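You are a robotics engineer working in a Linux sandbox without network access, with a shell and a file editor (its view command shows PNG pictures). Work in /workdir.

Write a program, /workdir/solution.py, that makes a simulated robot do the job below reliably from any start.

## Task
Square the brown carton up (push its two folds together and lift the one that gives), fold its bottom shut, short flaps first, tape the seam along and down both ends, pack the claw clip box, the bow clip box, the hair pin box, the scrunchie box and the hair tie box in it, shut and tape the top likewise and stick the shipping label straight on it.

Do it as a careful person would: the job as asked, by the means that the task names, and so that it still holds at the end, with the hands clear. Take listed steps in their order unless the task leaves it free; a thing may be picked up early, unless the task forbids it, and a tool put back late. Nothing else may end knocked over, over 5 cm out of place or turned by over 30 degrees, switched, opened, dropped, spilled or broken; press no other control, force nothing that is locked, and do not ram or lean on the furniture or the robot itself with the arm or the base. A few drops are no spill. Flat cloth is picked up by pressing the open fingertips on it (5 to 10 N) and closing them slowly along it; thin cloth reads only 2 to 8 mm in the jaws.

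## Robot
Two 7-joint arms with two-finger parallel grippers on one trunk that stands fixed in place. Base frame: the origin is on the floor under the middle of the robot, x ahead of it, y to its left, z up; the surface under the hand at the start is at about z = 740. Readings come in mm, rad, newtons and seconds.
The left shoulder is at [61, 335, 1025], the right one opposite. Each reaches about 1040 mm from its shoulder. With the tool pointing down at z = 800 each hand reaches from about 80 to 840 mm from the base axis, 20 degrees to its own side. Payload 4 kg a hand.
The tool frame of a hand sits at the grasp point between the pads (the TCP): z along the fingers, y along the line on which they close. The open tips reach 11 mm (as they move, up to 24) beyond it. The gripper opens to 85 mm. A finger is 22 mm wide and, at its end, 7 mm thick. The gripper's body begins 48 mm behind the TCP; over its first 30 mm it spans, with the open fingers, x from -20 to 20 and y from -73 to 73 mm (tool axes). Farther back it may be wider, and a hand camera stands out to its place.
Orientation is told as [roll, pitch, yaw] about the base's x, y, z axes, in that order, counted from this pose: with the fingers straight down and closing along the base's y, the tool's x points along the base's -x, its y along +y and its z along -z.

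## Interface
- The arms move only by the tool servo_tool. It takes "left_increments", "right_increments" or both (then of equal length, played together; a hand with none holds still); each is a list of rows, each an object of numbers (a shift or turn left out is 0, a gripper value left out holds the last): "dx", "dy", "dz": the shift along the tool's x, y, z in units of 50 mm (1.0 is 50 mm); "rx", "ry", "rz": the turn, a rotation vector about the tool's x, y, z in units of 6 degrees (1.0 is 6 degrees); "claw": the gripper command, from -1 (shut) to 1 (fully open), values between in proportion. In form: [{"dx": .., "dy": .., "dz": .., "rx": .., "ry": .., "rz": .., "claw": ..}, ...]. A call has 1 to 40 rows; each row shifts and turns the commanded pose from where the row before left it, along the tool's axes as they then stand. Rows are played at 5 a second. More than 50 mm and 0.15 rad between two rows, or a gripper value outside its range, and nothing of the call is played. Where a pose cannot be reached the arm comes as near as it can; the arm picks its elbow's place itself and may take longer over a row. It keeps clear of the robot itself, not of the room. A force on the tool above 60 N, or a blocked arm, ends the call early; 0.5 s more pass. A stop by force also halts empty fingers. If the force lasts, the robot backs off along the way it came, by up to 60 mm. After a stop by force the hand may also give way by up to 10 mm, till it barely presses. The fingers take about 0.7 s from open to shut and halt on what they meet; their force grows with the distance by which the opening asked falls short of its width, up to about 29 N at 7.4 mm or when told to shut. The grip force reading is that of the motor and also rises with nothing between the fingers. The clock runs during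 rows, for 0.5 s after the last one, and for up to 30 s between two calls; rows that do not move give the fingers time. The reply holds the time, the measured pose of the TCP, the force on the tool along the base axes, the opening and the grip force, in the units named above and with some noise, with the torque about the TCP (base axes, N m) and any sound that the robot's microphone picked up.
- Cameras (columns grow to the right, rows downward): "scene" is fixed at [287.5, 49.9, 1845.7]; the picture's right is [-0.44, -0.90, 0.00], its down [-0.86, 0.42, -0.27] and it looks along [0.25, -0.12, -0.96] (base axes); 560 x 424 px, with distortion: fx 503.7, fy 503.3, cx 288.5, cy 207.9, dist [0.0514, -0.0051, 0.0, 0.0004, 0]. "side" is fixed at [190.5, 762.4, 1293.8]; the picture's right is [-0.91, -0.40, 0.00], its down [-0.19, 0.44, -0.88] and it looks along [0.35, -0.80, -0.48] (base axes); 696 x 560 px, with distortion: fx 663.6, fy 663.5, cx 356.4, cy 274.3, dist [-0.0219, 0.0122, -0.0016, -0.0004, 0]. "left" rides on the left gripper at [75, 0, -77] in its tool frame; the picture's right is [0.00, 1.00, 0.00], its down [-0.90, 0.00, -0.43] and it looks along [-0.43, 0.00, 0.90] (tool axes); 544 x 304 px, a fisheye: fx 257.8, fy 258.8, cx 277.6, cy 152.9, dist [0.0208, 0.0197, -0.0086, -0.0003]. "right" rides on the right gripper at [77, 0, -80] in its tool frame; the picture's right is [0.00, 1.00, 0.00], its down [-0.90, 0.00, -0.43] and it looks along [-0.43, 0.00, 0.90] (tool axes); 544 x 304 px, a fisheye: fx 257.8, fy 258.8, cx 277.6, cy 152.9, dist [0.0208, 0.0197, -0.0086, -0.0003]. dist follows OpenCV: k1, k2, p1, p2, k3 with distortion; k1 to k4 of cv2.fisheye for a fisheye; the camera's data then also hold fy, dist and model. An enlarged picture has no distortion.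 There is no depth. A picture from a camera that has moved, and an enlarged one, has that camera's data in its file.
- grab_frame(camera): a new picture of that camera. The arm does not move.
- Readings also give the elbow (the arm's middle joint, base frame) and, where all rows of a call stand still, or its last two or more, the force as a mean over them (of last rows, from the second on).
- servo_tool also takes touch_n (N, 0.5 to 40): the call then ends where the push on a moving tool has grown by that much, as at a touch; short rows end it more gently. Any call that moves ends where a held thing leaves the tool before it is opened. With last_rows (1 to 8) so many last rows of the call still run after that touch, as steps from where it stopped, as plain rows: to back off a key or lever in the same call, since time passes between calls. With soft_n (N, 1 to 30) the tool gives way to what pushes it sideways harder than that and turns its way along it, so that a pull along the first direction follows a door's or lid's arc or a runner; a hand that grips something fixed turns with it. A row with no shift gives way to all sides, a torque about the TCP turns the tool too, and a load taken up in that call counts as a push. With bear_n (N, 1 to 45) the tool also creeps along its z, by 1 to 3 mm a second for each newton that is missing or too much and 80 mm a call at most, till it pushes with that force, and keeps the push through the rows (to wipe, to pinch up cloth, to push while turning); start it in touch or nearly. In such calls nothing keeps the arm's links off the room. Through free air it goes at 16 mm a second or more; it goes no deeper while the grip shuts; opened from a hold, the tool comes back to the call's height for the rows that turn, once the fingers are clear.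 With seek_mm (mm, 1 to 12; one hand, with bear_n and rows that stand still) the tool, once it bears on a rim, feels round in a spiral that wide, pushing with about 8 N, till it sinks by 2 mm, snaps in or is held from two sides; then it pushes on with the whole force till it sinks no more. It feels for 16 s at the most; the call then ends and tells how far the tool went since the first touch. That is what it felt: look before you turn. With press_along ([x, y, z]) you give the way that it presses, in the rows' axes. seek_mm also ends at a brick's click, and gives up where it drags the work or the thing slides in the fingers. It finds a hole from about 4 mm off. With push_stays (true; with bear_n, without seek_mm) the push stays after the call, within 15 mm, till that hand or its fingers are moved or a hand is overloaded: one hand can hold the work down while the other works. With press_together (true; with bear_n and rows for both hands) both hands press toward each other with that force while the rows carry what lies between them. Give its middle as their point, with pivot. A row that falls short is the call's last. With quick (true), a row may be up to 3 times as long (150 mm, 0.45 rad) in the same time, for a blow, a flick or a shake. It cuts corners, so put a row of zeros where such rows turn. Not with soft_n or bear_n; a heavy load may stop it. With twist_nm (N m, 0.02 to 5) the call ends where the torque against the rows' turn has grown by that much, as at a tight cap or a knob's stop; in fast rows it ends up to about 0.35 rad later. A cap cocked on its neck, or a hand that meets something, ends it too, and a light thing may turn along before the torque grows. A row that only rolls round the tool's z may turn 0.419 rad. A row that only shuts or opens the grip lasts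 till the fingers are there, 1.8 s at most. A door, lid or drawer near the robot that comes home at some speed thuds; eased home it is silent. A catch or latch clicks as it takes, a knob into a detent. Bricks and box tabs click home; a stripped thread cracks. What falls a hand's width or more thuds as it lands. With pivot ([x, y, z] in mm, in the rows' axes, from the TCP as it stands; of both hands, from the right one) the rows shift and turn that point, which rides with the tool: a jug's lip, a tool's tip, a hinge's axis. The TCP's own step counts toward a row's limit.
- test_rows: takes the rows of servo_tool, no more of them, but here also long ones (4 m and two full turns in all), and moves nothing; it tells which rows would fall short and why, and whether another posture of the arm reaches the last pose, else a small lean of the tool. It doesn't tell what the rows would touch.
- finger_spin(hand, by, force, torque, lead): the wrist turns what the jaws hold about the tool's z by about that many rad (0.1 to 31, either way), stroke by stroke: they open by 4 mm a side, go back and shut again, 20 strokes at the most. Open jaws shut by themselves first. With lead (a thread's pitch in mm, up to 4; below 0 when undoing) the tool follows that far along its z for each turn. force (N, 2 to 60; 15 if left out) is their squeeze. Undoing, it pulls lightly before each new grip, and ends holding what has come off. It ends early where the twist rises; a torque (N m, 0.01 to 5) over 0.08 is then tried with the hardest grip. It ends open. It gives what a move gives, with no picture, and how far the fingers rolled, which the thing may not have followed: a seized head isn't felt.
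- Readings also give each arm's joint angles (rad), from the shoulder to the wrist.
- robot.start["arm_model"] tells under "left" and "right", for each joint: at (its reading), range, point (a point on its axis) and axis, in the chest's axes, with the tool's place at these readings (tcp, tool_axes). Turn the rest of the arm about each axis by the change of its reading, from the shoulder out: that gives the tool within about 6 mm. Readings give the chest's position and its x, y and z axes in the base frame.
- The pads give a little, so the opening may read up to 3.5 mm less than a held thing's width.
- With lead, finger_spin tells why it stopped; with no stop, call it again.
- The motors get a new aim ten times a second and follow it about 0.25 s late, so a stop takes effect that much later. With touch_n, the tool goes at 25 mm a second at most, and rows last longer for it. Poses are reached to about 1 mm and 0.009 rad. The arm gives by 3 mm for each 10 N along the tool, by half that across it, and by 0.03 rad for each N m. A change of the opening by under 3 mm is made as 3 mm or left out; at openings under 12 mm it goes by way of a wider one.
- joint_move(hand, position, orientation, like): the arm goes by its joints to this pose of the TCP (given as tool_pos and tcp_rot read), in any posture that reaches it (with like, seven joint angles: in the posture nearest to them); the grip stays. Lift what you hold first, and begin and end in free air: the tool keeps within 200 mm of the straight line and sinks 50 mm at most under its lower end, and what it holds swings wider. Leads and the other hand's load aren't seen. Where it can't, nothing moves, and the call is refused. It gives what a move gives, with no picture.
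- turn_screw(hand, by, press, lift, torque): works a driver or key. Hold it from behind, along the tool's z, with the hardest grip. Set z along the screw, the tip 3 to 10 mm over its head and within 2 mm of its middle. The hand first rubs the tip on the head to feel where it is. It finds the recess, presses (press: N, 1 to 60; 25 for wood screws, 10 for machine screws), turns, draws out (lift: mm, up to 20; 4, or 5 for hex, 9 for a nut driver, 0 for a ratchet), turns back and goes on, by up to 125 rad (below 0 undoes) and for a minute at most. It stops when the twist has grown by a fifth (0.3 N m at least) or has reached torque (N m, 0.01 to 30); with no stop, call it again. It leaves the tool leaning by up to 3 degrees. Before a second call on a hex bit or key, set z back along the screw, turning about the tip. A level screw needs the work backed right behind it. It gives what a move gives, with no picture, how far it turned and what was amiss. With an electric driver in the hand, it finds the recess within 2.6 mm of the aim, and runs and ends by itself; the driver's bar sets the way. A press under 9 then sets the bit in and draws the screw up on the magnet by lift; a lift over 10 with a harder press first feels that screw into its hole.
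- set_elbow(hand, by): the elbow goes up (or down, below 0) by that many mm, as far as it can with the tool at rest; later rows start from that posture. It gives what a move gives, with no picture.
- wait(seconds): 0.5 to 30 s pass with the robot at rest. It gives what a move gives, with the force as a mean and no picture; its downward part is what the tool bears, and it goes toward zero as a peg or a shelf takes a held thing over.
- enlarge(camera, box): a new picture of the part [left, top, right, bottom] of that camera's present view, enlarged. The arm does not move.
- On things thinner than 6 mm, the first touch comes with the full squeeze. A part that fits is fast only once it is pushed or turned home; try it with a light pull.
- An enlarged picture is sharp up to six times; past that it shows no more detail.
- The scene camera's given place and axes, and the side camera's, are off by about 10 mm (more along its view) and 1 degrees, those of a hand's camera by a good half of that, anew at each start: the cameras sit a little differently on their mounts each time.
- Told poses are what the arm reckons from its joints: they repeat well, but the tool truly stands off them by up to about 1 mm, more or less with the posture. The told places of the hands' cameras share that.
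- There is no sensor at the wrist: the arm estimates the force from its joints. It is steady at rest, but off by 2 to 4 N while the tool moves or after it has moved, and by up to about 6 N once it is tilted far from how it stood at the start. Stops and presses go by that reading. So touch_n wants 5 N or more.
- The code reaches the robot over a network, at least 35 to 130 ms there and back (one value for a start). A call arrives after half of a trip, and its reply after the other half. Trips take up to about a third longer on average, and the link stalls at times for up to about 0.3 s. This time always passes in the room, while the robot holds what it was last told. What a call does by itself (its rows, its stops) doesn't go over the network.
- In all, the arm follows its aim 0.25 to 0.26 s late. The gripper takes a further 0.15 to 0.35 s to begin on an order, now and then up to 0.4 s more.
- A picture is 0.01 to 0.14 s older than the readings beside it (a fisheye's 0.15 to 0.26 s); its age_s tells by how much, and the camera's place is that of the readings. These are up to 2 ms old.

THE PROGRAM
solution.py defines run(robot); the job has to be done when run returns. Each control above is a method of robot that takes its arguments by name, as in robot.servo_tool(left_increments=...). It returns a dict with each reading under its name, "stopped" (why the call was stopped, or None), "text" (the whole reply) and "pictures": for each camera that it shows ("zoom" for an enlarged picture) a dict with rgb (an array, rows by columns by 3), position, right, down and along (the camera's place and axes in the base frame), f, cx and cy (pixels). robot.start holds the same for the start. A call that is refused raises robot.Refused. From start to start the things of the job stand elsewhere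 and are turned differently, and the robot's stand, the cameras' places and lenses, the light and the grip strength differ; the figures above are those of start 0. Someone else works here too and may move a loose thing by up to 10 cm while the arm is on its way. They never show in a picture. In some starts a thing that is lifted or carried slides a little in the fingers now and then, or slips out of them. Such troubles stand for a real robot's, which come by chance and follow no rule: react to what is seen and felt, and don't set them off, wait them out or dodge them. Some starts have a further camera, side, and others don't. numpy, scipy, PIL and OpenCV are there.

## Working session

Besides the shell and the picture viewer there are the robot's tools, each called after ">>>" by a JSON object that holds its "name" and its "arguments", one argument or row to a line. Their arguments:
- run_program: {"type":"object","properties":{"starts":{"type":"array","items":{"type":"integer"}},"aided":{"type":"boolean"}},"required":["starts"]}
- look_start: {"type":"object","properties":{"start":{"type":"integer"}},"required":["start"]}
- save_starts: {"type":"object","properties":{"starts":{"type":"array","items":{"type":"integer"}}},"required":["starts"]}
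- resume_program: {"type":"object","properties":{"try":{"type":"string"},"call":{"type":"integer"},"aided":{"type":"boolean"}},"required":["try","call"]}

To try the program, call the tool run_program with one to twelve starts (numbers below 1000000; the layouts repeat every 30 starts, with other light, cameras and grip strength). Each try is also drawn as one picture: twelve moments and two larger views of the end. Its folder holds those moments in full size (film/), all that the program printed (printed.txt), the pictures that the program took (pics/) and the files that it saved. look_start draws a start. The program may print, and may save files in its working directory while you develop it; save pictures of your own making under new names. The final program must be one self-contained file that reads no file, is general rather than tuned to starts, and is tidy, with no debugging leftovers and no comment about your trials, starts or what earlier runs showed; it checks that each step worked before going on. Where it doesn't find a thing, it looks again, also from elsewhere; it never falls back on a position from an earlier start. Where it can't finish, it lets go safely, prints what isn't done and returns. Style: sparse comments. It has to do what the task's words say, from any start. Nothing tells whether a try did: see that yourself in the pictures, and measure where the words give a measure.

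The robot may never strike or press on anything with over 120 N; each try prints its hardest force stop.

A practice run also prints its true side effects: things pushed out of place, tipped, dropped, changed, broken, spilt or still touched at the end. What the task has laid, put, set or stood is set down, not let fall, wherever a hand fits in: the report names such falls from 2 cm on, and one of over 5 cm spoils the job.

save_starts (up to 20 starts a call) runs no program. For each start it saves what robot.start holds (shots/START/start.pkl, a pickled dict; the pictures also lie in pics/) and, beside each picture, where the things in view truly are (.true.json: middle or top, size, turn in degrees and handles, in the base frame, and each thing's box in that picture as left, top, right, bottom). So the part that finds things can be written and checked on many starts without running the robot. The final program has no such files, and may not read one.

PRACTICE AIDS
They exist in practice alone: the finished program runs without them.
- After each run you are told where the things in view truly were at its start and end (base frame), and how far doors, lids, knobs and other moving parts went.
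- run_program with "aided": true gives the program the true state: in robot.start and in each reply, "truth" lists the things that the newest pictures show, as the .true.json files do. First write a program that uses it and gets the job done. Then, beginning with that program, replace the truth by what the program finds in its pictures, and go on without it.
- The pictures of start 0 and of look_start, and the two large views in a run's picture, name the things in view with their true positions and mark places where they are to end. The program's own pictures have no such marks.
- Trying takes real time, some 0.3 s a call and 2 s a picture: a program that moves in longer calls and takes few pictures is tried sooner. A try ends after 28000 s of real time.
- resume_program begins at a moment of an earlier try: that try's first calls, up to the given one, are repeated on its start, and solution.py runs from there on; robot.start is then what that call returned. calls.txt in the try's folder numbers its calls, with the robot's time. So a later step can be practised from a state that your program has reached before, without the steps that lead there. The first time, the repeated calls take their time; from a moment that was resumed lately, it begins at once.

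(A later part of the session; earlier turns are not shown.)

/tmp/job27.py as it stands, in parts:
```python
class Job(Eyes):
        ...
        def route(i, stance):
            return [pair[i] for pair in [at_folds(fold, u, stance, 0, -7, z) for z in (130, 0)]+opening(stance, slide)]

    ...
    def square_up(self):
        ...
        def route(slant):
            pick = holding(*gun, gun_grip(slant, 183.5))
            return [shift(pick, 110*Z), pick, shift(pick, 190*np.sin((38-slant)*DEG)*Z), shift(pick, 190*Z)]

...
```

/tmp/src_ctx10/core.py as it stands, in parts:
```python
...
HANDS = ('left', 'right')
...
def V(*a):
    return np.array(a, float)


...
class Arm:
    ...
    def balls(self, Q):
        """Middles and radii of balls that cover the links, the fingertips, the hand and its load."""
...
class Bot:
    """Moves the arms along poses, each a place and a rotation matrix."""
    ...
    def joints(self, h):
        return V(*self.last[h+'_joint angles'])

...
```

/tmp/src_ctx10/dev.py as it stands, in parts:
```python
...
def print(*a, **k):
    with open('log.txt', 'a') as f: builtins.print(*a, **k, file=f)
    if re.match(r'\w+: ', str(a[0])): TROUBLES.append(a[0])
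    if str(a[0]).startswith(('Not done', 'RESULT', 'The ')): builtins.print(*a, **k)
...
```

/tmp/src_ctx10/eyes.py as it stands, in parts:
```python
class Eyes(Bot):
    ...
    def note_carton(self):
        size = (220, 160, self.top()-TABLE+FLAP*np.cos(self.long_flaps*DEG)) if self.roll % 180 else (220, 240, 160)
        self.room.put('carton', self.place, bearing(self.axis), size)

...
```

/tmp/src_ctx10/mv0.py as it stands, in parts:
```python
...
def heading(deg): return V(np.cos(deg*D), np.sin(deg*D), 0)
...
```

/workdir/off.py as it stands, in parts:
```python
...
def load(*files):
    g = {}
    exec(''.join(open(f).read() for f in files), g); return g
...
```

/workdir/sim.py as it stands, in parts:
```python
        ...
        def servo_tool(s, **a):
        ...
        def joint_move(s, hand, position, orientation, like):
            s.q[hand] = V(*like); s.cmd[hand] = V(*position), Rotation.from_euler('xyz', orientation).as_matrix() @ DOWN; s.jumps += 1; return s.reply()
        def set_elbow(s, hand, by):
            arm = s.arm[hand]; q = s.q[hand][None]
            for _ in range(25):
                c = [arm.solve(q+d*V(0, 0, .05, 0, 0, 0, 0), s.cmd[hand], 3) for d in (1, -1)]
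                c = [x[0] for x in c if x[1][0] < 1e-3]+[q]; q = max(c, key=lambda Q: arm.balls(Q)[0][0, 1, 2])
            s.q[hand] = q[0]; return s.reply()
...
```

```bash
cd /workdir; grep -v '^      go' runs/066_start85/log.txt | cut -c1-330 | head -40; echo; grep -n -B3 -A12 'stick_label:' runs/066_start84/log.txt | cut -c1-330 | head -50; tail -12 runs/066_start85/calls.txt | cut -c1-400
```

```text
#0 find the things t=0
    survey @0+12 edge 345 wall -743 mounts [array([ 1.3,  2.6, -0.5,  0.1,  0.3, -0.5]), array([ 1.4,  1.4,  4.5, -0.5, -0.5, -0.4])] [98,98]
survey t=85 l[1,0,-2] r[3,0,-1] bw=178 lw=2 | c[538,-64,742] y-62 t0
#1 square the carton up t=85
    see_carton @12 roll 0 [572,-129] yaw -62 shear 2 flaps [-1,0,-2,-3] err [-1,1] 0.1 true 2 [0,0,0,0] [97]
    confirm carton [3,-2,0] 0.97
    see_carton @14 roll 0 [523,-193] yaw -77 shear 2 flaps [-1,0,-3,-1] err [-1,0] 0.2 true 2 [0,0,0,0] [98]
    confirm carton [2,-1,0] 0.99
push_folds t=174 l[-2,1,-2] r[1,0,-2] bw=145 lw=35 rw=35 | c[508,-124,742] y-77 t0
    see_carton @17 roll 0 [521,-183] yaw -77 shear 35 flaps [1,0,6,1] err [-1,1] 0.1 true 35 [0,0,0,0] [97]
set_creases t=186 l[-2,0,-2] r[2,1,-1] bw=145 lw=35 rw=35 | c[508,-124,742] y-77 t0
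square_up t=186 l[-2,0,-2] r[2,1,-1] bw=145 lw=35 rw=35 | c[508,-124,742] y-77 t0
square_up: left hand out of reach, approached as far as the arm can: row 12 (row 12: the arm would meet the other arm; short by 8.0 mm and 0.122 rad)
    see_carton @18 roll 0 [521,-184] yaw -77 shear 35 flaps [1,2,5,1] err [-1,0] 0.1 true 35 [0,0,0,0] [97]
set_creases t=209 l[-1,-2,-1] r[0,0,0] bw=145 lw=35 rw=35 | c[508,-124,742] y-77 t0
square_up t=209 l[-1,-2,-1] r[0,0,0] bw=145 lw=35 rw=35 | c[508,-124,742] y-77 t0
square_up: left hand out of reach, approached as far as the arm can: row 5 (row 5: the arm would meet the other arm; short by 21.0 mm and 0.087 rad)
    see_carton @19 roll 0 [521,-184] yaw -77 shear 35 flaps [1,3,7,1] err [-1,0] 0.0 true 35 [0,0,0,0] [97]
    REFUSED joint_move left it found no way there; nothing moved [ 335. -164.  929.] [ 0.8  1.2 -1.5  1.4  1.7  2.   0.8] from [  70.  289. 1999.] [-2.2  0.2 -2.2  0.2  1.8 -0.8 -0.3]
    REFUSED joint_move left it found no way there; nothing moved [ 335. -164.  929.] [ 0.8  1.1 -1.3  1.4  1.6  1.9  0.8] from [  70.  289. 1999.] [-2.2  0.2 -2.2  0.2  1.8 -0.8 -0.3]
    REFUSED joint_move left it found no way there; nothing moved [ 335. -164.  929.] [ 0.9  1.1 -1.2  1.4  1.5  1.8  0.8] from [  70.  289. 1999.] [-2.2  0.2 -2.2  0.2  1.8 -0.8 -0.3]
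    REFUSED joint_move left it found no way there; nothing moved [ 335. -164.  929.] [ 0.9  1.  -1.1  1.4  1.4  1.7  0.8] from [  70.  289. 1999.] [-2.2  0.2 -2.2  0.2  1.8 -0.8 -0.3]
    REFUSED joint_move left it found no way there; nothing moved [ 335. -164.  929.] [ 0.9  1.  -1.   1.4  1.4  1.7  0.9] from [  70.  289. 1999.] [-2.2  0.2 -2.2  0.2  1.8 -0.8 -0.3]
    REFUSED joint_move left it found no way there; nothing moved [ 335. -164.  929.] [ 0.9  1.  -1.   1.4  1.4  1.7  0.9] from [  70.  289. 1999.] [-2.2  0.2 -2.2  0.2  1.8 -0.8 -0.3]
    REFUSED joint_move left it found no way there; nothing moved [ 335. -164.  929.] [ 1.   0.9 -0.9  1.4  1.2  1.6  0.9] from [  70.  289. 1999.] [-2.2  0.2 -2.2  0.2  1.8 -0.8 -0.3]
    REFUSED joint_move left it found no way there; nothing moved [ 335. -164.  929.] [ 1.   0.9 -0.9  1.4  1.2  1.6  0.9] from [  70.  289. 1999.] [-2.2  0.2 -2.2  0.2  1.8 -0.8 -0.3]
set_creases t=264 l[-2,0,-1] r[0,-1,-1] bw=145 lw=35 rw=35 | c[508,-124,742] y-77 t0
square_up t=264 l[-2,0,-1] r[0,-1,-1] bw=145 lw=35 rw=35 | c[508,-124,742] y-77 t0
square_up: left hand out of reach, approached as far as the arm can: row 5 (row 5: the arm would meet the other arm; short by 12.0 mm and 0.0 rad)
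    see_carton @20 roll 0 [521,-184] yaw -77 shear 35 flaps [1,4,5,1] err [-1,0] 0.1 true 35 [0,0,0,0] [97]
set_creases t=286 l[-2,0,-1] r[1,0,-2] bw=145 lw=35 rw=35 | c[508,-124,742] y-77 t0
square_up t=286 l[-2,0,-1] r[1,0,-2] bw=145 lw=35 rw=35 | c[508,-124,742] y-77 t0
square_up: left hand out of reach, approached as far as the arm can: row 5 (row 5: the arm would meet the other arm; short by 17.0 mm and 0.07 rad)
    see_carton @21 roll 0 [521,-185] yaw -77 shear 35 flaps [0,3,7,1] err [-1,-1] 0.1 true 35 [0,0,0,0] [97]
    REFUSED joint_move left it found no way there; nothing moved [ 335. -165.  929.] [ 0.8  1.2 -1.5  1.4 -1.4 -2.  -2.3] from [ 436.  592. 1335.] [-2.1 -0.2 -0.6  1.9  1.6 -1.4 -0.2]
    REFUSED joint_move left it found no way there; nothing moved [ 335. -165.  929.] [ 0.8  1.2 -1.5  1.4 -1.5 -2.  -2.3] from [ 436.  592. 1335.] [-2.1 -0.2 -0.6  1.9  1.6 -1.4 -0.2]
    REFUSED joint_move left it found no way there; nothing moved [ 335. -165.  929.] [ 1.   0.9 -0.9  1.4  1.2  1.6  0.9] from [ 436.  592. 1335.] [-2.1 -0.2 -0.6  1.9  1.6 -1.4 -0.2]
    REFUSED joint_move left it found no way there; nothing moved [ 335. -165.  929.] [ 1.   0.9 -0.8  1.4  1.2  1.6  0.9] from [ 436.  592. 1335.] [-2.1 -0.2 -0.6  1.9  1.6 -1.4 -0.2]
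    REFUSED joint_move left it found no way there; nothing moved [ 335. -165.  929.] [ 0.9  1.  -1.1  1.4  1.4  1.7  0.8] from [ 436.  592. 1335.] [-2.1 -0.2 -0.6  1.9  1.6 -1.4 -0.2]
    REFUSED joint_move left it found no way there; nothing moved [ 335. -165.  929.] [ 0.8  1.2 -1.4  1.4 -1.5 -1.9 -2.3] from [ 436.  592. 1335.] [-2.1 -0.2 -0.6  1.9  1.6 -1.4 -0.2]

191-take_label t=1450 l[1,-2,-8] r[0,0,1] ftf=90 rtf=92 rw=88 | c[551,-33,787] y-136 t90
192-    see_pinch @110 moved [5,0,0] 0.4 err [4,1,6] -1.1 tilt 35 [97]
193-stick_label t=1486 l[-2,0,-2] r[0,0,6] bbf=90 btf=90 bw=92 fbf=90 ftf=90 lbf=90 ltf=92 lw=88 | c[551,-33,787] y-136 t90
194:stick_label: left hand out of reach, approached as far as the arm can: row 8 (row 8: the arm would meet the other arm; short by 19.0 mm and 0.14 rad)
195:stick_label: left hand out of reach, approached as far as the arm can: row 3 (row 3: the arm would meet the other arm; short by 19.0 mm and 0.14 rad)
196:stick_label: left hand out of reach, approached as far as the arm can: row 1 (row 1: the arm would meet the other arm; short by 19.0 mm and 0.14 rad)
197:stick_label: left hand out of reach, approached as far as the arm can: row 1 (row 1: the arm would meet the other arm; short by 19.0 mm and 0.14 rad)
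198:stick_label: left hand out of reach, approached as far as the arm can: row 1 (row 1: the arm would meet the other arm; short by 19.0 mm and 0.14 rad)
199:stick_label: left hand out of reach, approached as far as the arm can: row 1 (row 1: the arm would meet the other arm; short by 19.0 mm and 0.14 rad)
200:stick_label: left hand out of reach, approached as far as the arm can: row 1 (row 1: the arm would meet the other arm; short by 19.0 mm and 0.14 rad)
201-#17 clear the hands t=1512
202-let_go: left hand out of reach, approached as far as the arm can: row 1 (row 1: the arm would meet the other arm; short by 19.0 mm and 0.14 rad)
203-let_go: left hand out of reach, approached as far as the arm can: row 1 (row 1: the arm would meet the other arm; short by 19.0 mm and 0.14 rad)
204-let_go: left hand out of reach, approached as far as the arm can: row 1 (row 1: the arm would meet the other arm; short by 19.0 mm and 0.14 rad)
205-let_go: left hand out of reach, approached as far as the arm can: row 1 (row 1: the arm would meet the other arm; short by 19.0 mm and 0.14 rad)
206-let_go: left hand out of reach, approached as far as the arm can: row 1 (row 1: the arm would meet the other arm; short by 19.0 mm and 0.14 rad)
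207-let_go: left hand out of reach, approached as far as the arm can: row 1 (row 1: the arm would meet the other arm; short by 19.0 mm and 0.14 rad)
208-let_go: left hand out of reach, approached as far as the arm can: row 1 (row 1: the arm would meet the other arm; short by 19.0 mm and 0.14 rad)
209-Not done: stick the label on, clear the hands
210:RESULT 2143 s real, 14 troubles: stick_label: left hand out of reach, approached as far as the arm can:; stick_label: left hand out of reach, approached as far as the arm can:; stick_label: left hand out of reach, approached as far as the arm can:; stick_label: left hand out of reach, approached as far as the arm can:
175 381.3 s wait
176 381.4 s grab_frame
177 382.8 s servo_tool
178 392.3 s joint_move
179 394.1 s servo_tool
180 395.7 s wait
181 397.9 s servo_tool
182 398.8 s servo_tool
183 400.6 s servo_tool
184 401.4 s servo_tool
185 405.1 s servo_tool
186 406.2 s servo_tool
```

```bash
cd /workdir; grep -h 'out of reach' runs/0[56]*/log.txt | sed 's/[0-9.]\+/N/g' | sort | uniq -c | sort -rn | cut -c1-330 | head -20; grep -h 'commanded pose' runs/*/log.txt runs/*/printed.txt | sed 's/[0-9.]\+/N/g' | sort | uniq -c | sort -rn | cut -c1-300 | head; ls runs/066_start84; tail -30 runs/066_start84/calls.txt | tr '\n' ';'
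```

```text
      7 stick_label: left hand out of reach, approached as far as the arm can: row N (row N: the arm would meet the other arm; short by N mm and N rad)
      7 square_up: left hand out of reach, approached as far as the arm can: row N (row N: the arm would meet the other arm; short by N mm and N rad)
      7 let_go: left hand out of reach, approached as far as the arm can: row N (row N: the arm would meet the other arm; short by N mm and N rad)
      6 tape_seam: left hand out of reach, approached as far as the arm can: row N (row N: the arm would meet the other arm; short by N mm and N rad)
      1 tape_seam: left hand out of reach, approached as far as the arm can: row N (row N: joint N, N at its end (N is at the shoulder); short by N mm and N rad)
      1 RESULT N s real, N troubles: tape_seam: the tape was not cut; tape_seam: left hand out of reach, approached as far as the arm can: r; tape_seam: the tape gun is not plainly seen; tape_seam: the tape gun is not plainly seen
      1 RESULT N s real, N troubles: tape_seam: the left arm has no clear way; tape_seam: the left arm has no clear way; tape_seam: the tape was not cut; tape_seam: left hand out of reach, approached as far as the arm can: r
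      1 RESULT N s real, N troubles: tape_seam: left hand out of reach, approached as far as the arm can: r; tape_seam: the tape gun is not plainly seen; tape_seam: the tape gun is not plainly seen; tape_seam: the tape gun is not plainly seen
      1 RESULT N s real, N troubles: tape_seam: left hand out of reach, approached as far as the arm can: r
      1 RESULT N s real, N troubles: stick_label: left hand out of reach, approached as far as the arm can:; stick_label: left hand out of reach, approached as far as the arm can:; stick_label: left hand out of reach, approached as far as the arm can:; stick_label: left hand out of reach, approached as far as the arm can:
      1 RESULT N s real, N troubles: square_up: left hand out of reach, approached as far as the arm can: r; square_up: left hand out of reach, approached as far as the arm can: r; square_up: left hand out of reach, approached as far as the arm can: r; square_up: left hand out of reach, approached as far as the arm can: r
      4 pack: stopped in row N (right hand): the arm was blocked (upper arm on something outside); the commanded pose is now the measured one
      2 square_up: stopped in row N (right hand): the force on the tool passed its limit at N N (the readings are from after the stop); the commanded pose is now the measured one
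      2 square_up: stopped in row N (left hand): the arm was blocked (hand on something outside); the commanded pose is now the measured one
      2 pack: stopped in row N (right hand): the force on the tool passed its limit at N N (the readings are from after the stop); the commanded pose is now the measured one
      2 RESULT N s real, N troubles: square_up: no room beside the folds; turn_to: stopped (right hand): the arm was blocked; the commanded pose
      2    stopped: stopped in row N (right hand): the force on the tool changed by as much as was asked; the commanded pose now lies on the row's line, as far along as the tool got
      1 turn_to: stopped (right hand): the arm was blocked; the commanded pose is now the measured one
      1 turn_to: stopped (right hand): the arm was blocked (upper arm on something outside); the commanded pose is now the measured one
      1 tape_seam: stopped (left hand): the force on the tool passed its limit at N N (the readings are from after the stop); the commanded pose is now the measured one
      1 survey: stopped in row N (right hand): the arm was blocked (upper arm on something outside); the commanded pose is now the measured one
calls.txt
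data.pkl
film
film.png
log.txt
pics
printed.txt
solution.py
states.pkl
675 1487.7 s wait;676 1490.7 s servo_tool;677 1492.3 s servo_tool;678 1493.5 s servo_tool;679 1494.4 s servo_tool;680 1499.6 s servo_tool;681 1501.2 s wait;682 1502.1 s servo_tool;683 1503.6 s wait;684 1504.5 s servo_tool;685 1506.1 s wait;686 1507.0 s servo_tool;687 1508.6 s wait;688 1509.4 s servo_tool;689 1511.0 s wait;690 1511.9 s servo_tool;691 1513.5 s wait;692 1514.3 s servo_tool;693 1515.9 s wait;694 1516.8 s servo_tool;695 1518.4 s wait;696 1519.3 s servo_tool;697 1520.9 s wait;698 1521.7 s servo_tool;699 1523.3 s wait;700 1524.2 s servo_tool;701 1525.8 s wait;702 1526.7 s servo_tool;703 1528.2 s wait;704 1529.1 s servo_tool;
```

```bash
cd /workdir; cat sim.py; cat src/see_sim.py src/explain.py; ls exp
```

```text
"""Kinematic dry run of the job on the 30 layouts: python3 sim.py [layouts]"""
import sys, os; os.environ['OMP_NUM_THREADS'] = '1'
from off import *
import numpy as np, io, contextlib, traceback
A = pickle.load(open('/workdir/tmp/layouts.pkl', 'rb'))
def go(k):
    S = None
    if isinstance(k, str):
        import glob
        r, n = k.split(':'); d = glob.glob(f'/workdir/runs/{r}*')[0]; S = pickle.loads(pickle.load(open(d+'/states.pkl', 'rb'))[int(n)][1]); k = int(d.split('start')[1]) % 30
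    open('/tmp/job%d.py' % k, 'w').write(open('src/job.py').read().replace('span() < flat-4', 'True'))
    G = load('src/core.py', 'src/geo.py', 'src/vision.py', 'src/shapes.py', 'src/see.py', 'src/see_sim.py', '/tmp/job%d.py' % k, 'src/explain.py'); globals().update(G)
    G.update(TRUTH=A[k], LAYOUT=A[k]['edges'], REAL=False, SAG=int(os.environ.get('SAG', 0)))
    log = []; where = ['']
    class Sim(Fake):
        def __init__(s):
            super().__init__(k); s.arm = {h: Arm(s.start, h) for h in HANDS}; s.q = {h: V(*s.start[h+'_joint angles']) for h in HANDS}
            b = Bot(s); s.cmd = dict(b.aim); s.gaps = dict(left=85, right=85); s.n = 0; s.jumps = 0
        def reply(s, text=''):
            s.n += 1; r = dict(text=text+'\nheard: rip snap', stopped=None, pictures=dict(left=0, right=0))
            for h in HANDS:
                p, R = s.cmd[h]; r.update({h+'_tool_pos': p, h+'_tcp_rot': Rotation.from_matrix(R @ DOWN.T).as_euler('xyz'), h+'_joint angles': s.q[h], h+'_finger_gap': s.gaps[h], h+'_wrist_force': Z*0})
            return r
        def servo_tool(s, **a):
            for h in HANDS:
                for row in a.get(h+'_increments', ()):
                    p, R = s.cmd[h]; d = V(row['dx'], row['dy'], row['dz'])*50; w = V(row['rx'], row['ry'], row['rz'])*6*DEG
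                    assert norm(d) < 50 and norm(w) < .15
                    s.cmd[h] = p+R @ d, R @ Rotation.from_rotvec(w).as_matrix(); Q, miss = s.arm[h].solve(s.q[h][None], s.cmd[h], 3); s.q[h] = Q[0]
                    if 'claw' in row: s.gaps[h] = (row['claw']+1)*42.5+3 if row['claw'] > -1 else 22
                    if miss[0] > .006:
                        if not any(l[0] == 'MISS' and l[1] == where[0].split('/')[-1] for l in log): log.append(('MISS', where[0].split('/')[-1], h[0], '%.3f' % miss[0], [f.line[:50] for f in traceback.extract_stack() if f.name == 'run_tape'], [f.lineno for f in traceback.extract_stack() if f.name == 'run_tape'], s.q[h].round(1), (s.cmd[h][0]-J.place).round()))
                        continue
                    B, r = s.arm[h].balls(Q); m = min((J.room.distance(B[0, :5])-r[:5]).min(), (J.room.distance(B[0, 5:7], ('carton',))-r[5:7]).min())
                    o = HANDS[h == 'left']; B2, r2 = s.arm[o].balls(s.q[o][None]); dd = norm(B[0][:, None]-B2[0])-r[:, None]-r2; dd[7:, 7:] += 25
                    if dd.min() < -12 and 'park270' not in where[0].split('/')[-1]:
                        old = [l for l in log if l[0] == 'ARMS' and l[1] == where[0].split('/')[-1]]
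                        if not old or old[0][2] > dd.min():
                            for l in old: log.remove(l)
                            log.append(('ARMS', where[0].split('/')[-1], int(dd.min()), h[0], *np.unravel_index(dd.argmin(), dd.shape), [f.name for f in traceback.extract_stack()][-7:-4], s.cmd['left'][0].astype(int), s.cmd['right'][0].astype(int)))
                    if m < -3 and not any(l[0] == 'HIT' and l[1] == where[0].split('/')[-1] for l in log): log.append(('HIT', where[0].split('/')[-1], h[0], int(m)))
            return s.reply()
        def joint_move(s, hand, position, orientation, like):
            s.q[hand] = V(*like); s.cmd[hand] = V(*position), Rotation.from_euler('xyz', orientation).as_matrix() @ DOWN; s.jumps += 1; return s.reply()
        def set_elbow(s, hand, by):
            arm = s.arm[hand]; q = s.q[hand][None]
            for _ in range(25):
                c = [arm.solve(q+d*V(0, 0, .05, 0, 0, 0, 0), s.cmd[hand], 3) for d in (1, -1)]
                c = [x[0] for x in c if x[1][0] < 1e-3]+[q]; q = max(c, key=lambda Q: arm.balls(Q)[0][0, 1, 2])
            s.q[hand] = q[0]; return s.reply()
        def wait(s, seconds): return s.reply()
        def grab_frame(s, camera): return s.reply()
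    st = Bot.stage
    def stage(self, h, *a, **kw):
        where[0] = '/'.join(f.name for f in traceback.extract_stack()[:-1] if f.name not in ('attempt', 'work', 'go', '<module>', 'worker', 'mapstar', 'stage', 'stage_both', '<listcomp>') and f.filename == '<string>')+str(self.roll)
        why = lambda: explain(self, h, a[0], a[2] if len(a) > 2 else ('carton',), kw.get('alone', len(a) > 3 and a[3]))
        w = where[0]
        try: m = st(self, h, *a, **kw)
        except Failed:
            if sum(f.name == 'stage' for f in traceback.extract_stack()) > 1: raise
            log.append(('/'.join(w.split('/')[-2:]), h[0], 'X', why())); Q, m = self.postures(h, a[0], ('carton',), True)
            self.jump(h, a[0][0], Q[m.argmax()]); return 0
        if m < int(os.environ.get('LIM', 8)): log.append((w.split('/')[-1], h[0], int(m), why()))
        return m
    Bot.stage = stage
    def attempt(self, step, *args, times=1): return step(*args)
    Job.attempt = attempt
    s = Sim(); J = Job(s); end = 'ok'
    steps = J.steps()
    if S:
        J.__dict__.update(S['job']); J.room.__dict__.update(S['room']); steps = J.steps()[int(n):int(n)+int(os.environ.get('N', 1))]; J.random = np.random.default_rng(int(os.environ.get('SEED', 0)))
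        for h in HANDS: J.arm[h].__dict__.update(S['arm'][h]); s.arm[h].__dict__.update(S['arm'][h]); s.q[h] = J.joints(h); s.cmd[h] = J.aim[h]
    if os.environ.get('HOOK'): G.update(J=J, S=s); exec(open(os.environ['HOOK']).read(), G); steps = steps if S else J.steps()
    try: [step[1](*step[2:]) for step in steps]
    except Failed as e: end = 'FAIL %s' % e
    return '%2d %s calls %d jumps %d spot %s %s' % (k, end, s.n, s.jumps, str(J.work_place()[0][:2])+' %.0f' % bearing(J.work_place()[1]), ' '.join(':'.join(map(str, l)) for l in log))
if __name__ == '__main__':
    from multiprocessing import Pool
    with Pool(2) as p:
        for r in p.imap(go, [a if ':' in a else int(a) for a in sys.argv[1:]] or range(30)): print(r, flush=True)

def fit_gun(views, pose, *a): return pose, 1
def fit_box(views, name, pose, *a): return pose, 1
def fit_label(views, pose, *a): return pose, 1
def fit_carton(views, *a): return a, 1
def stands_out(*a): return V(1, 1)
def wood_tint(v): return 0
def fit_mount(v): c = TRUTH['brown carton']; return np.r_[(V(*c['centre'])+75*heading(c['yaw']))[:2], c['yaw'], np.zeros(6)], 1
def largest(v, z, name): return 0, V(*TRUTH['brown carton' if name == 'card' else name]['centre'])
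def table_corners(v): return V(LAYOUT[0], LAYOUT[1], 0), 0
def find_leaflet(v): l = TRUTH['carton leaflet']; R = turn(Z, l['yaw']); return (at_height(l['centre'], TABLE)-96*R[:, 1], R), 1
def find_tray(v): t = TRUTH['white order tray']; return at_height(t['centre'], 0), t['yaw']
def search_label(v): l = TRUTH['shipping label']; yield (V(*l['centre']), turn(Z, l['yaw']+90)), 1
def search_gun(v): g = TRUTH['blue tape gun']; G = turn(Z, g['yaw']); yield (at_height(g['handles'][0], GUN_AXIS)+G @ V(235, -30, 0), G), 1
def search_box(v, name, f): b = TRUTH[name]; yield (V(*b['centre']), turn(Z, b['yaw'])), 1
def search_carton(v, place, axis, rolls, shear, flaps): yield (place, axis, rolls[0], shear, flaps), 1
class NoView:
    def settle(s, *a): pass
    def within(s, *a): return s
class Eyes(Eyes):
    asked = ()
    def view(self, h): v = NoView(); v.pose = self.pose(h); return v
    def is_packed(self, name):
        self.see_carton('right'); self.asked += (name,); return self.asked.count(name) > 1

def explain(b, h, route, touch=('carton',), alone=False):
    Q, m = b.postures(h, route, touch, alone); q = Q[m.argmax()][None]; arm = b.arm[h]; worst = (1e9,)
    P = dense({h: route[0]}, {h: route}, 50, 10)[h]
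    for k, pose in enumerate(P):
        q, miss = arm.solve(q, pose, 3); j = np.minimum(q-arm.low, arm.high-q)[0]*250; B, r = arm.balls(q); B = B[0]
        c = [(j.min(), 'j%d' % (j.argmin()+1)), (100-miss[0]*2e4, 'miss')]
        for n in list(b.room.boxes)+['table', 'wall']:
            rm = Room(); rm.boxes = {n: b.room.boxes[n]} if n in b.room.boxes else {}; rm.wall = b.room.wall if n == 'wall' else -1e4
            d = rm.distance(B, () if n == 'table' else ('table',))-r; d[7] = 1e3; d[8:] += 15
            if n == 'table' or n.split()[0] in touch: d[8:] = 1e3
            if n.split()[0] in touch: d[5:] = 1e3
            c.append((d.min(), '%s/ball%d' % (n, d.argmin())))
        if len(b.reserved): c.append((min((norm(B[:7]-x[:3])-x[3]-r[:7]).min() for x in b.reserved), 'space/ball%d' % np.min([norm(B[:7]-x[:3])-x[3]-r[:7] for x in b.reserved], 0).argmin()))
        c.append((b.clearance(h, q, touch, alone)[0]+.1, 'self'))
        w = min(c)
        if w[0] < worst[0]-.1 and worst[0] > -15: worst = (w[0], w[1], '%d/%d' % (k, len(P)))
    return '[%.0f %s @%s]' % worst
cut.py
cut2.py
e1.py
e10.py
e11.py
e12.py
e13.py
e14.py
e15.py
e16.py
e17.py
e18.py
e19.py
e2.py
e20.py
e21.py
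e22.py
e23.py
e24.py
e25.py
e26.py
e27.py
e28.py
e29.py
e3.py
e30.py
e31.py
e32.py
e4.py
e4b.py
e5.py
e5b.py
e6.py
e6b.py
e6c.py
e7.py
e8.py
e9.py
h1.py
h2.py
lab.py
```

```bash
cd /workdir; awk '$2>172 && $2<215' runs/066_start85/calls.txt | tr '\n' ';'; cat exp/lab.py | head -20; cat tmp/sub.py
```

```text
83 172.9 s servo_tool;84 174.3 s servo_tool;85 176.2 s servo_tool;86 179.7 s servo_tool;87 180.8 s wait;88 180.9 s grab_frame;89 182.4 s servo_tool;90 185.9 s servo_tool;91 187.5 s wait;92 189.8 s servo_tool;93 190.6 s servo_tool;94 192.4 s servo_tool;95 193.2 s servo_tool;96 197.0 s servo_tool;97 198.6 s servo_tool;98 199.7 s servo_tool;99 203.6 s servo_tool;100 204.7 s wait;101 204.8 s grab_frame;102 206.2 s servo_tool;103 208.7 s servo_tool;104 210.3 s wait;105 212.5 s servo_tool;106 213.3 s servo_tool;_g2 = Bot.go
def _go2(self, h, *a, **k):
    r = _g2(self, h, *a, **k)
    if sys._getframe(1).f_code.co_name in ('take_label', 'stick_label') and SHOT[0] < 11:
        SHOT[0] += 1; p, R = self.pose('left'); zoom_at(self, 'side' if 'side' in CAMS else 'scene', p+40*R[:, 2], 110, 'l%02d' % SHOT[0]); b = TRUTH['shipping label']
        print('   label', SHOT[0], h, 'yaw to tool %.0f' % wrap(b['yaw']+90-bearing(R[:, 2])), I((V(*b['centre'])-p) @ R), b['tilt'], I(self.force('left')), self.gap('left'), self.last['left_grip_force'])
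    return r
Bot.go = _go2
def sub(f, *pairs):
    if isinstance(pairs[0], str): pairs = list(zip(pairs[::2], pairs[1::2]))
    s=open(f).read()
    for a,b in pairs:
        assert a in s, (f, a)
        s=s.replace(a,b)
    open(f,'w').write(s)
```

```bash
cd /workdir; cat > solution.py <<'E'
import numpy as np
def run(robot):
    r = robot.start
    def show(tag, r):
        print(tag, r['stopped'], r['left_tool_pos'], r['left_tcp_rot'], [l for l in r['text'].split('\n') if 'reach' in l or 'command' in l or 'stop' in l])
    show('start', r)
    r = robot.servo_tool(left_increments=[{}]); show('zero', r)
    r = robot.servo_tool(left_increments=[{'dz': -.1}]*3); show('back', r)
    try:
        r = robot.set_elbow(hand='left', by=1); show('elbow', r)
    except robot.Refused as e: print('refused', e)
    r = robot.servo_tool(left_increments=[{}]); show('zero', r)
    try:
        r = robot.joint_move(hand='left', position=r['left_tool_pos'], orientation=r['left_tcp_rot'], like=r['left_joint angles']); show('jm', r); print(r['t'])
    except robot.Refused as e: print('refused', e)
    r = robot.servo_tool(left_increments=[{}]); show('zero', r); print(r['t'])
    print(robot.test_rows(left_increments=[{'dz': 1}, {'dy': 1}, {'dy': 1}, {'dy': 1}])['text'][:600])
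    print(robot.test_rows(left_increments=[{'dz': -1}]))
E
```

```text
(no output)
```

>>> {"name": "resume_program", "arguments": {
  "try": "066_start85",
  "call": 90
}}

```text
start 85: the program ran to its end; ended at 191 s after 8 calls; force stops 0; side effects: none; picture: runs/067_start85/film.png
truly, at the start (base frame, mm): brown carton middle [538.0, -64.0, 742.0], turned -62.0 degrees; claw clip box middle [738.0, -459.0, 761.0], turned -73.0 degrees; brown carton inside top [503.0, -82.0, 818.0], turned -62.0 degrees; bow clip box middle [761.0, -554.0, 757.0], turned -78.0 degrees; hair pin box middle [671.0, -472.0, 754.0], turned -77.0 degrees; scrunchie box middle [662.0, -586.0, 761.0], turned -71.0 degrees; hair tie box middle [610.0, -490.0, 758.0], turned -74.0 degrees; shipping label middle [575.0, 288.0, 815.0], turned -102.0 degrees; brown carton left bottom flap middle [453.0, -74.0, 748.0], turned to 0.0 degrees (shut 90.0, open 0.0); brown carton left wall middle [524.0, -37.0, 748.0], turned to 2.0 degrees (shut 90.0, open 0.0); brown carton front bottom flap middle [464.0, -103.0, 742.0], turned to 0.0 degrees (shut 90.0, open 0.0); blue tape gun middle [567.0, 136.0, 769.0], turned 0.0 degrees; brown carton left top flap middle [594.0, 0.0, 748.0], turned to 0.0 degrees (shut 90.0, open 0.0); brown carton back bottom flap middle [534.0, -235.0, 751.0], turned to 0.0 degrees (shut 90.0, open 0.0); white order tray middle [687.0, -522.0, 747.0], turned -75.0 degrees; brown carton front top flap middle [612.0, -24.0, 742.0], turned to 0.0 degrees (shut 90.0, open 0.0)
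truly, at the end (base frame, mm): brown carton middle [508.0, -124.0, 742.0], turned -77.0 degrees; claw clip box middle [738.0, -459.0, 761.0], turned -73.0 degrees; brown carton inside top [470.0, -133.0, 818.0], turned -77.0 degrees; bow clip box middle [761.0, -554.0, 757.0], turned -78.0 degrees; hair pin box middle [671.0, -472.0, 754.0], turned -77.0 degrees; scrunchie box middle [662.0, -586.0, 761.0], turned -71.0 degrees; hair tie box middle [610.0, -490.0, 758.0], turned -74.0 degrees; shipping label middle [575.0, 288.0, 815.0], turned -102.0 degrees; brown carton left bottom flap middle [420.0, -99.0, 788.0], turned to -0.0 degrees (shut 90.0, open 0.0); brown carton back bottom flap middle [455.0, -263.0, 831.0], turned to -0.0 degrees (shut 90.0, open 0.0); brown carton front bottom flap middle [427.0, -143.0, 742.0], turned to 0.1 degrees (shut 90.0, open 0.0); brown carton left wall middle [498.0, -81.0, 788.0], turned to 34.9 degrees (shut 90.0, open 0.0); brown carton back wall middle [536.0, -244.0, 831.0], turned to 145.1 degrees (shut 90.0, open 0.0); brown carton right bottom flap middle [468.0, -306.0, 785.0], turned to -0.0 degrees (shut 90.0, open 0.0); brown carton right wall middle [546.0, -288.0, 785.0], turned to 34.9 degrees (shut 90.0, open 0.0); brown carton left top flap middle [576.0, -63.0, 788.0], turned to -0.0 degrees (shut 90.0, open 0.0)
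truly, parts that move: brown carton left bottom flap turns from 90 (shut) to 0 (open) degrees: 0 at the start, 0 to 0 on the way, -0 at the end; brown carton left wall turns from 90 (shut) to 0 (open) degrees: 2 at the start, 2 to 57.5 on the way, 34.9 at the end; brown carton front bottom flap turns from 90 (shut) to 0 (open) degrees: 0 at the start, 0 to 0.1 on the way, 0.1 at the end; brown carton left top flap turns from 90 (shut) to 0 (open) degrees: 0 at the start, 0 to 0 on the way, -0 at the end; brown carton back bottom flap turns from 90 (shut) to 0 (open) degrees: 0 at the start, 0 to 0 on the way, -0 at the end; brown carton front top flap turns from 90 (shut) to 0 (open) degrees: 0 at the start, 0 to 0.1 on the way, 0.1 at the end; brown carton back wall turns from 90 (shut) to 0 (open) degrees: 178 at the start, 122.5 to 178 on the way, 145.1 at the end; brown carton back top flap turns from 90 (shut) to 0 (open) degrees: 0 at the start, 0 to 0 on the way, -0 at the end
start None [337.8, -164.2, 938.1] [-0.103, -0.621, 0.37] ['left hand out of reach, approached as far as the arm can: row 12 (row 12: the arm would meet the other arm; short by 8.0 mm and 0.122 rad)']
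zero None [337.9, -164.1, 938.1] [-0.103, -0.62, 0.372] []
back None [337.9, -164.2, 938.1] [-0.103, -0.62, 0.372] ['left hand out of reach, approached as far as the arm can: row 1 (row 1: the arm would meet the other arm; short by 5.0 mm and 0.0 rad)']
elbow None [337.9, -164.2, 938.1] [-0.103, -0.62, 0.372] []
zero None [337.9, -164.2, 938.1] [-0.103, -0.62, 0.372] []
refused it found no way there; nothing moved
zero None [337.9, -164.2, 938.1] [-0.103, -0.62, 0.372] []
190.2
every row is in reach
{'stopped': None, 'text': 'left hand would fall short: row 1 (row 1: the arm would meet the other arm; short by 50.0 mm and 0.0 rad; no clear posture reaches the last pose from here; it does with the tool turned by [-0.192, -0.07, -0.157] rad about the base axes)', 'left hand would fall short': 'row 1 (row 1: the arm would meet the other arm; short by 50.0 mm and 0.0 rad; no clear posture reaches the last pose from here; it does with the tool turned by [-0.192, -0.07, -0.157] rad about the base axes)', 'pictures': {}}
```

```bash
cd /workdir; cat off.py | head -40; LIM=30 timeout 500 python3 sim.py 066_start85:1 066_start84:16 | cut -c1-900
```

```text
import pickle, json, sys, types
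def load(*files):
    g = {}
    exec(''.join(open(f).read() for f in files), g); return g
class Fake:
    class Refused(Exception): pass
    def __init__(s, k): s.start = pickle.load(open(f'/workdir/shots/{k}/start.pkl', 'rb'))
def truth(k):
    import glob
    T = {}
    for f in sorted(glob.glob(f'/workdir/shots/{k}/pics/*.true.json')):
        for t in json.load(open(f))['things']: T[t['name']] = t
    return T
25 ok calls 38 jumps 1 spot [ 480. -160.] 60 push_folds0:l:25:[25 gun roll/ball10 @29/45]
24 ok calls 33 jumps 3 spot [490.  20.] 44 take_label270:l:16:[17 table/ball4 @3/12]
```

```bash
cd /workdir; cat > exp/h3.py <<'E'
J.place, J.axis, J.shear = V(521,-183,740), heading(-77), 35.
J.note_carton()
_st = Bot.stage
def st2(self, h, route, *a, **k):
    m = _st(self, h, route, *a, **k); print(h, route[0][0].round(), 'm %.0f' % m, self.joints(h).round(2), 'other elbow', self.arm[HANDS[h=='left']].balls(self.joints(HANDS[h=='left'])[None])[0][0,1].round(), 'wrist', self.arm[h].balls(self.joints(h)[None])[0][0,4].round()); return m
Bot.stage = st2
J.square_up()
E
HOOK=exp/h3.py N=0 LIM=30 timeout 500 python3 sim.py 066_start85:1 | cut -c1-900; python3 - <<'E'
import pickle,glob
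S=pickle.loads(pickle.load(open('/workdir/runs/066_start85/states.pkl','rb'))[1][1])
print({k:(v[0].round(),v[2].round()) for k,v in S['room']['boxes'].items()}, S['room']['wall'])
E
```

```text
25 ok calls 24 jumps 3 spot [ 480. -160.] 60 ARMS:st20:-36:l:4:0:['st2', 'stage', 'stage']:[ 351 -171  953]:[ 430 -400 1110] st20:l:-9:[-9 self @0/7]
{'pole': (array([-35.,   0., 740.]), array([  40.,   40., 1200.])), 'leaflet': (array([ 927., -140.,  840.]), array([212.,  60., 160.])), 'tray': (array([ 689., -527.,  740.]), array([109., 106.,  38.])), 'feeder': (array([632., 277., 740.]), array([ 55.,  50., 106.])), 'gun handle': (array([486., 119., 769.]), array([75., 13., 17.])), 'gun roll': (array([603., 147., 769.]), array([52., 52., 29.])), 'gun roller': (array([683., 101., 769.]), array([39., 24., 29.]))} -743.0
```

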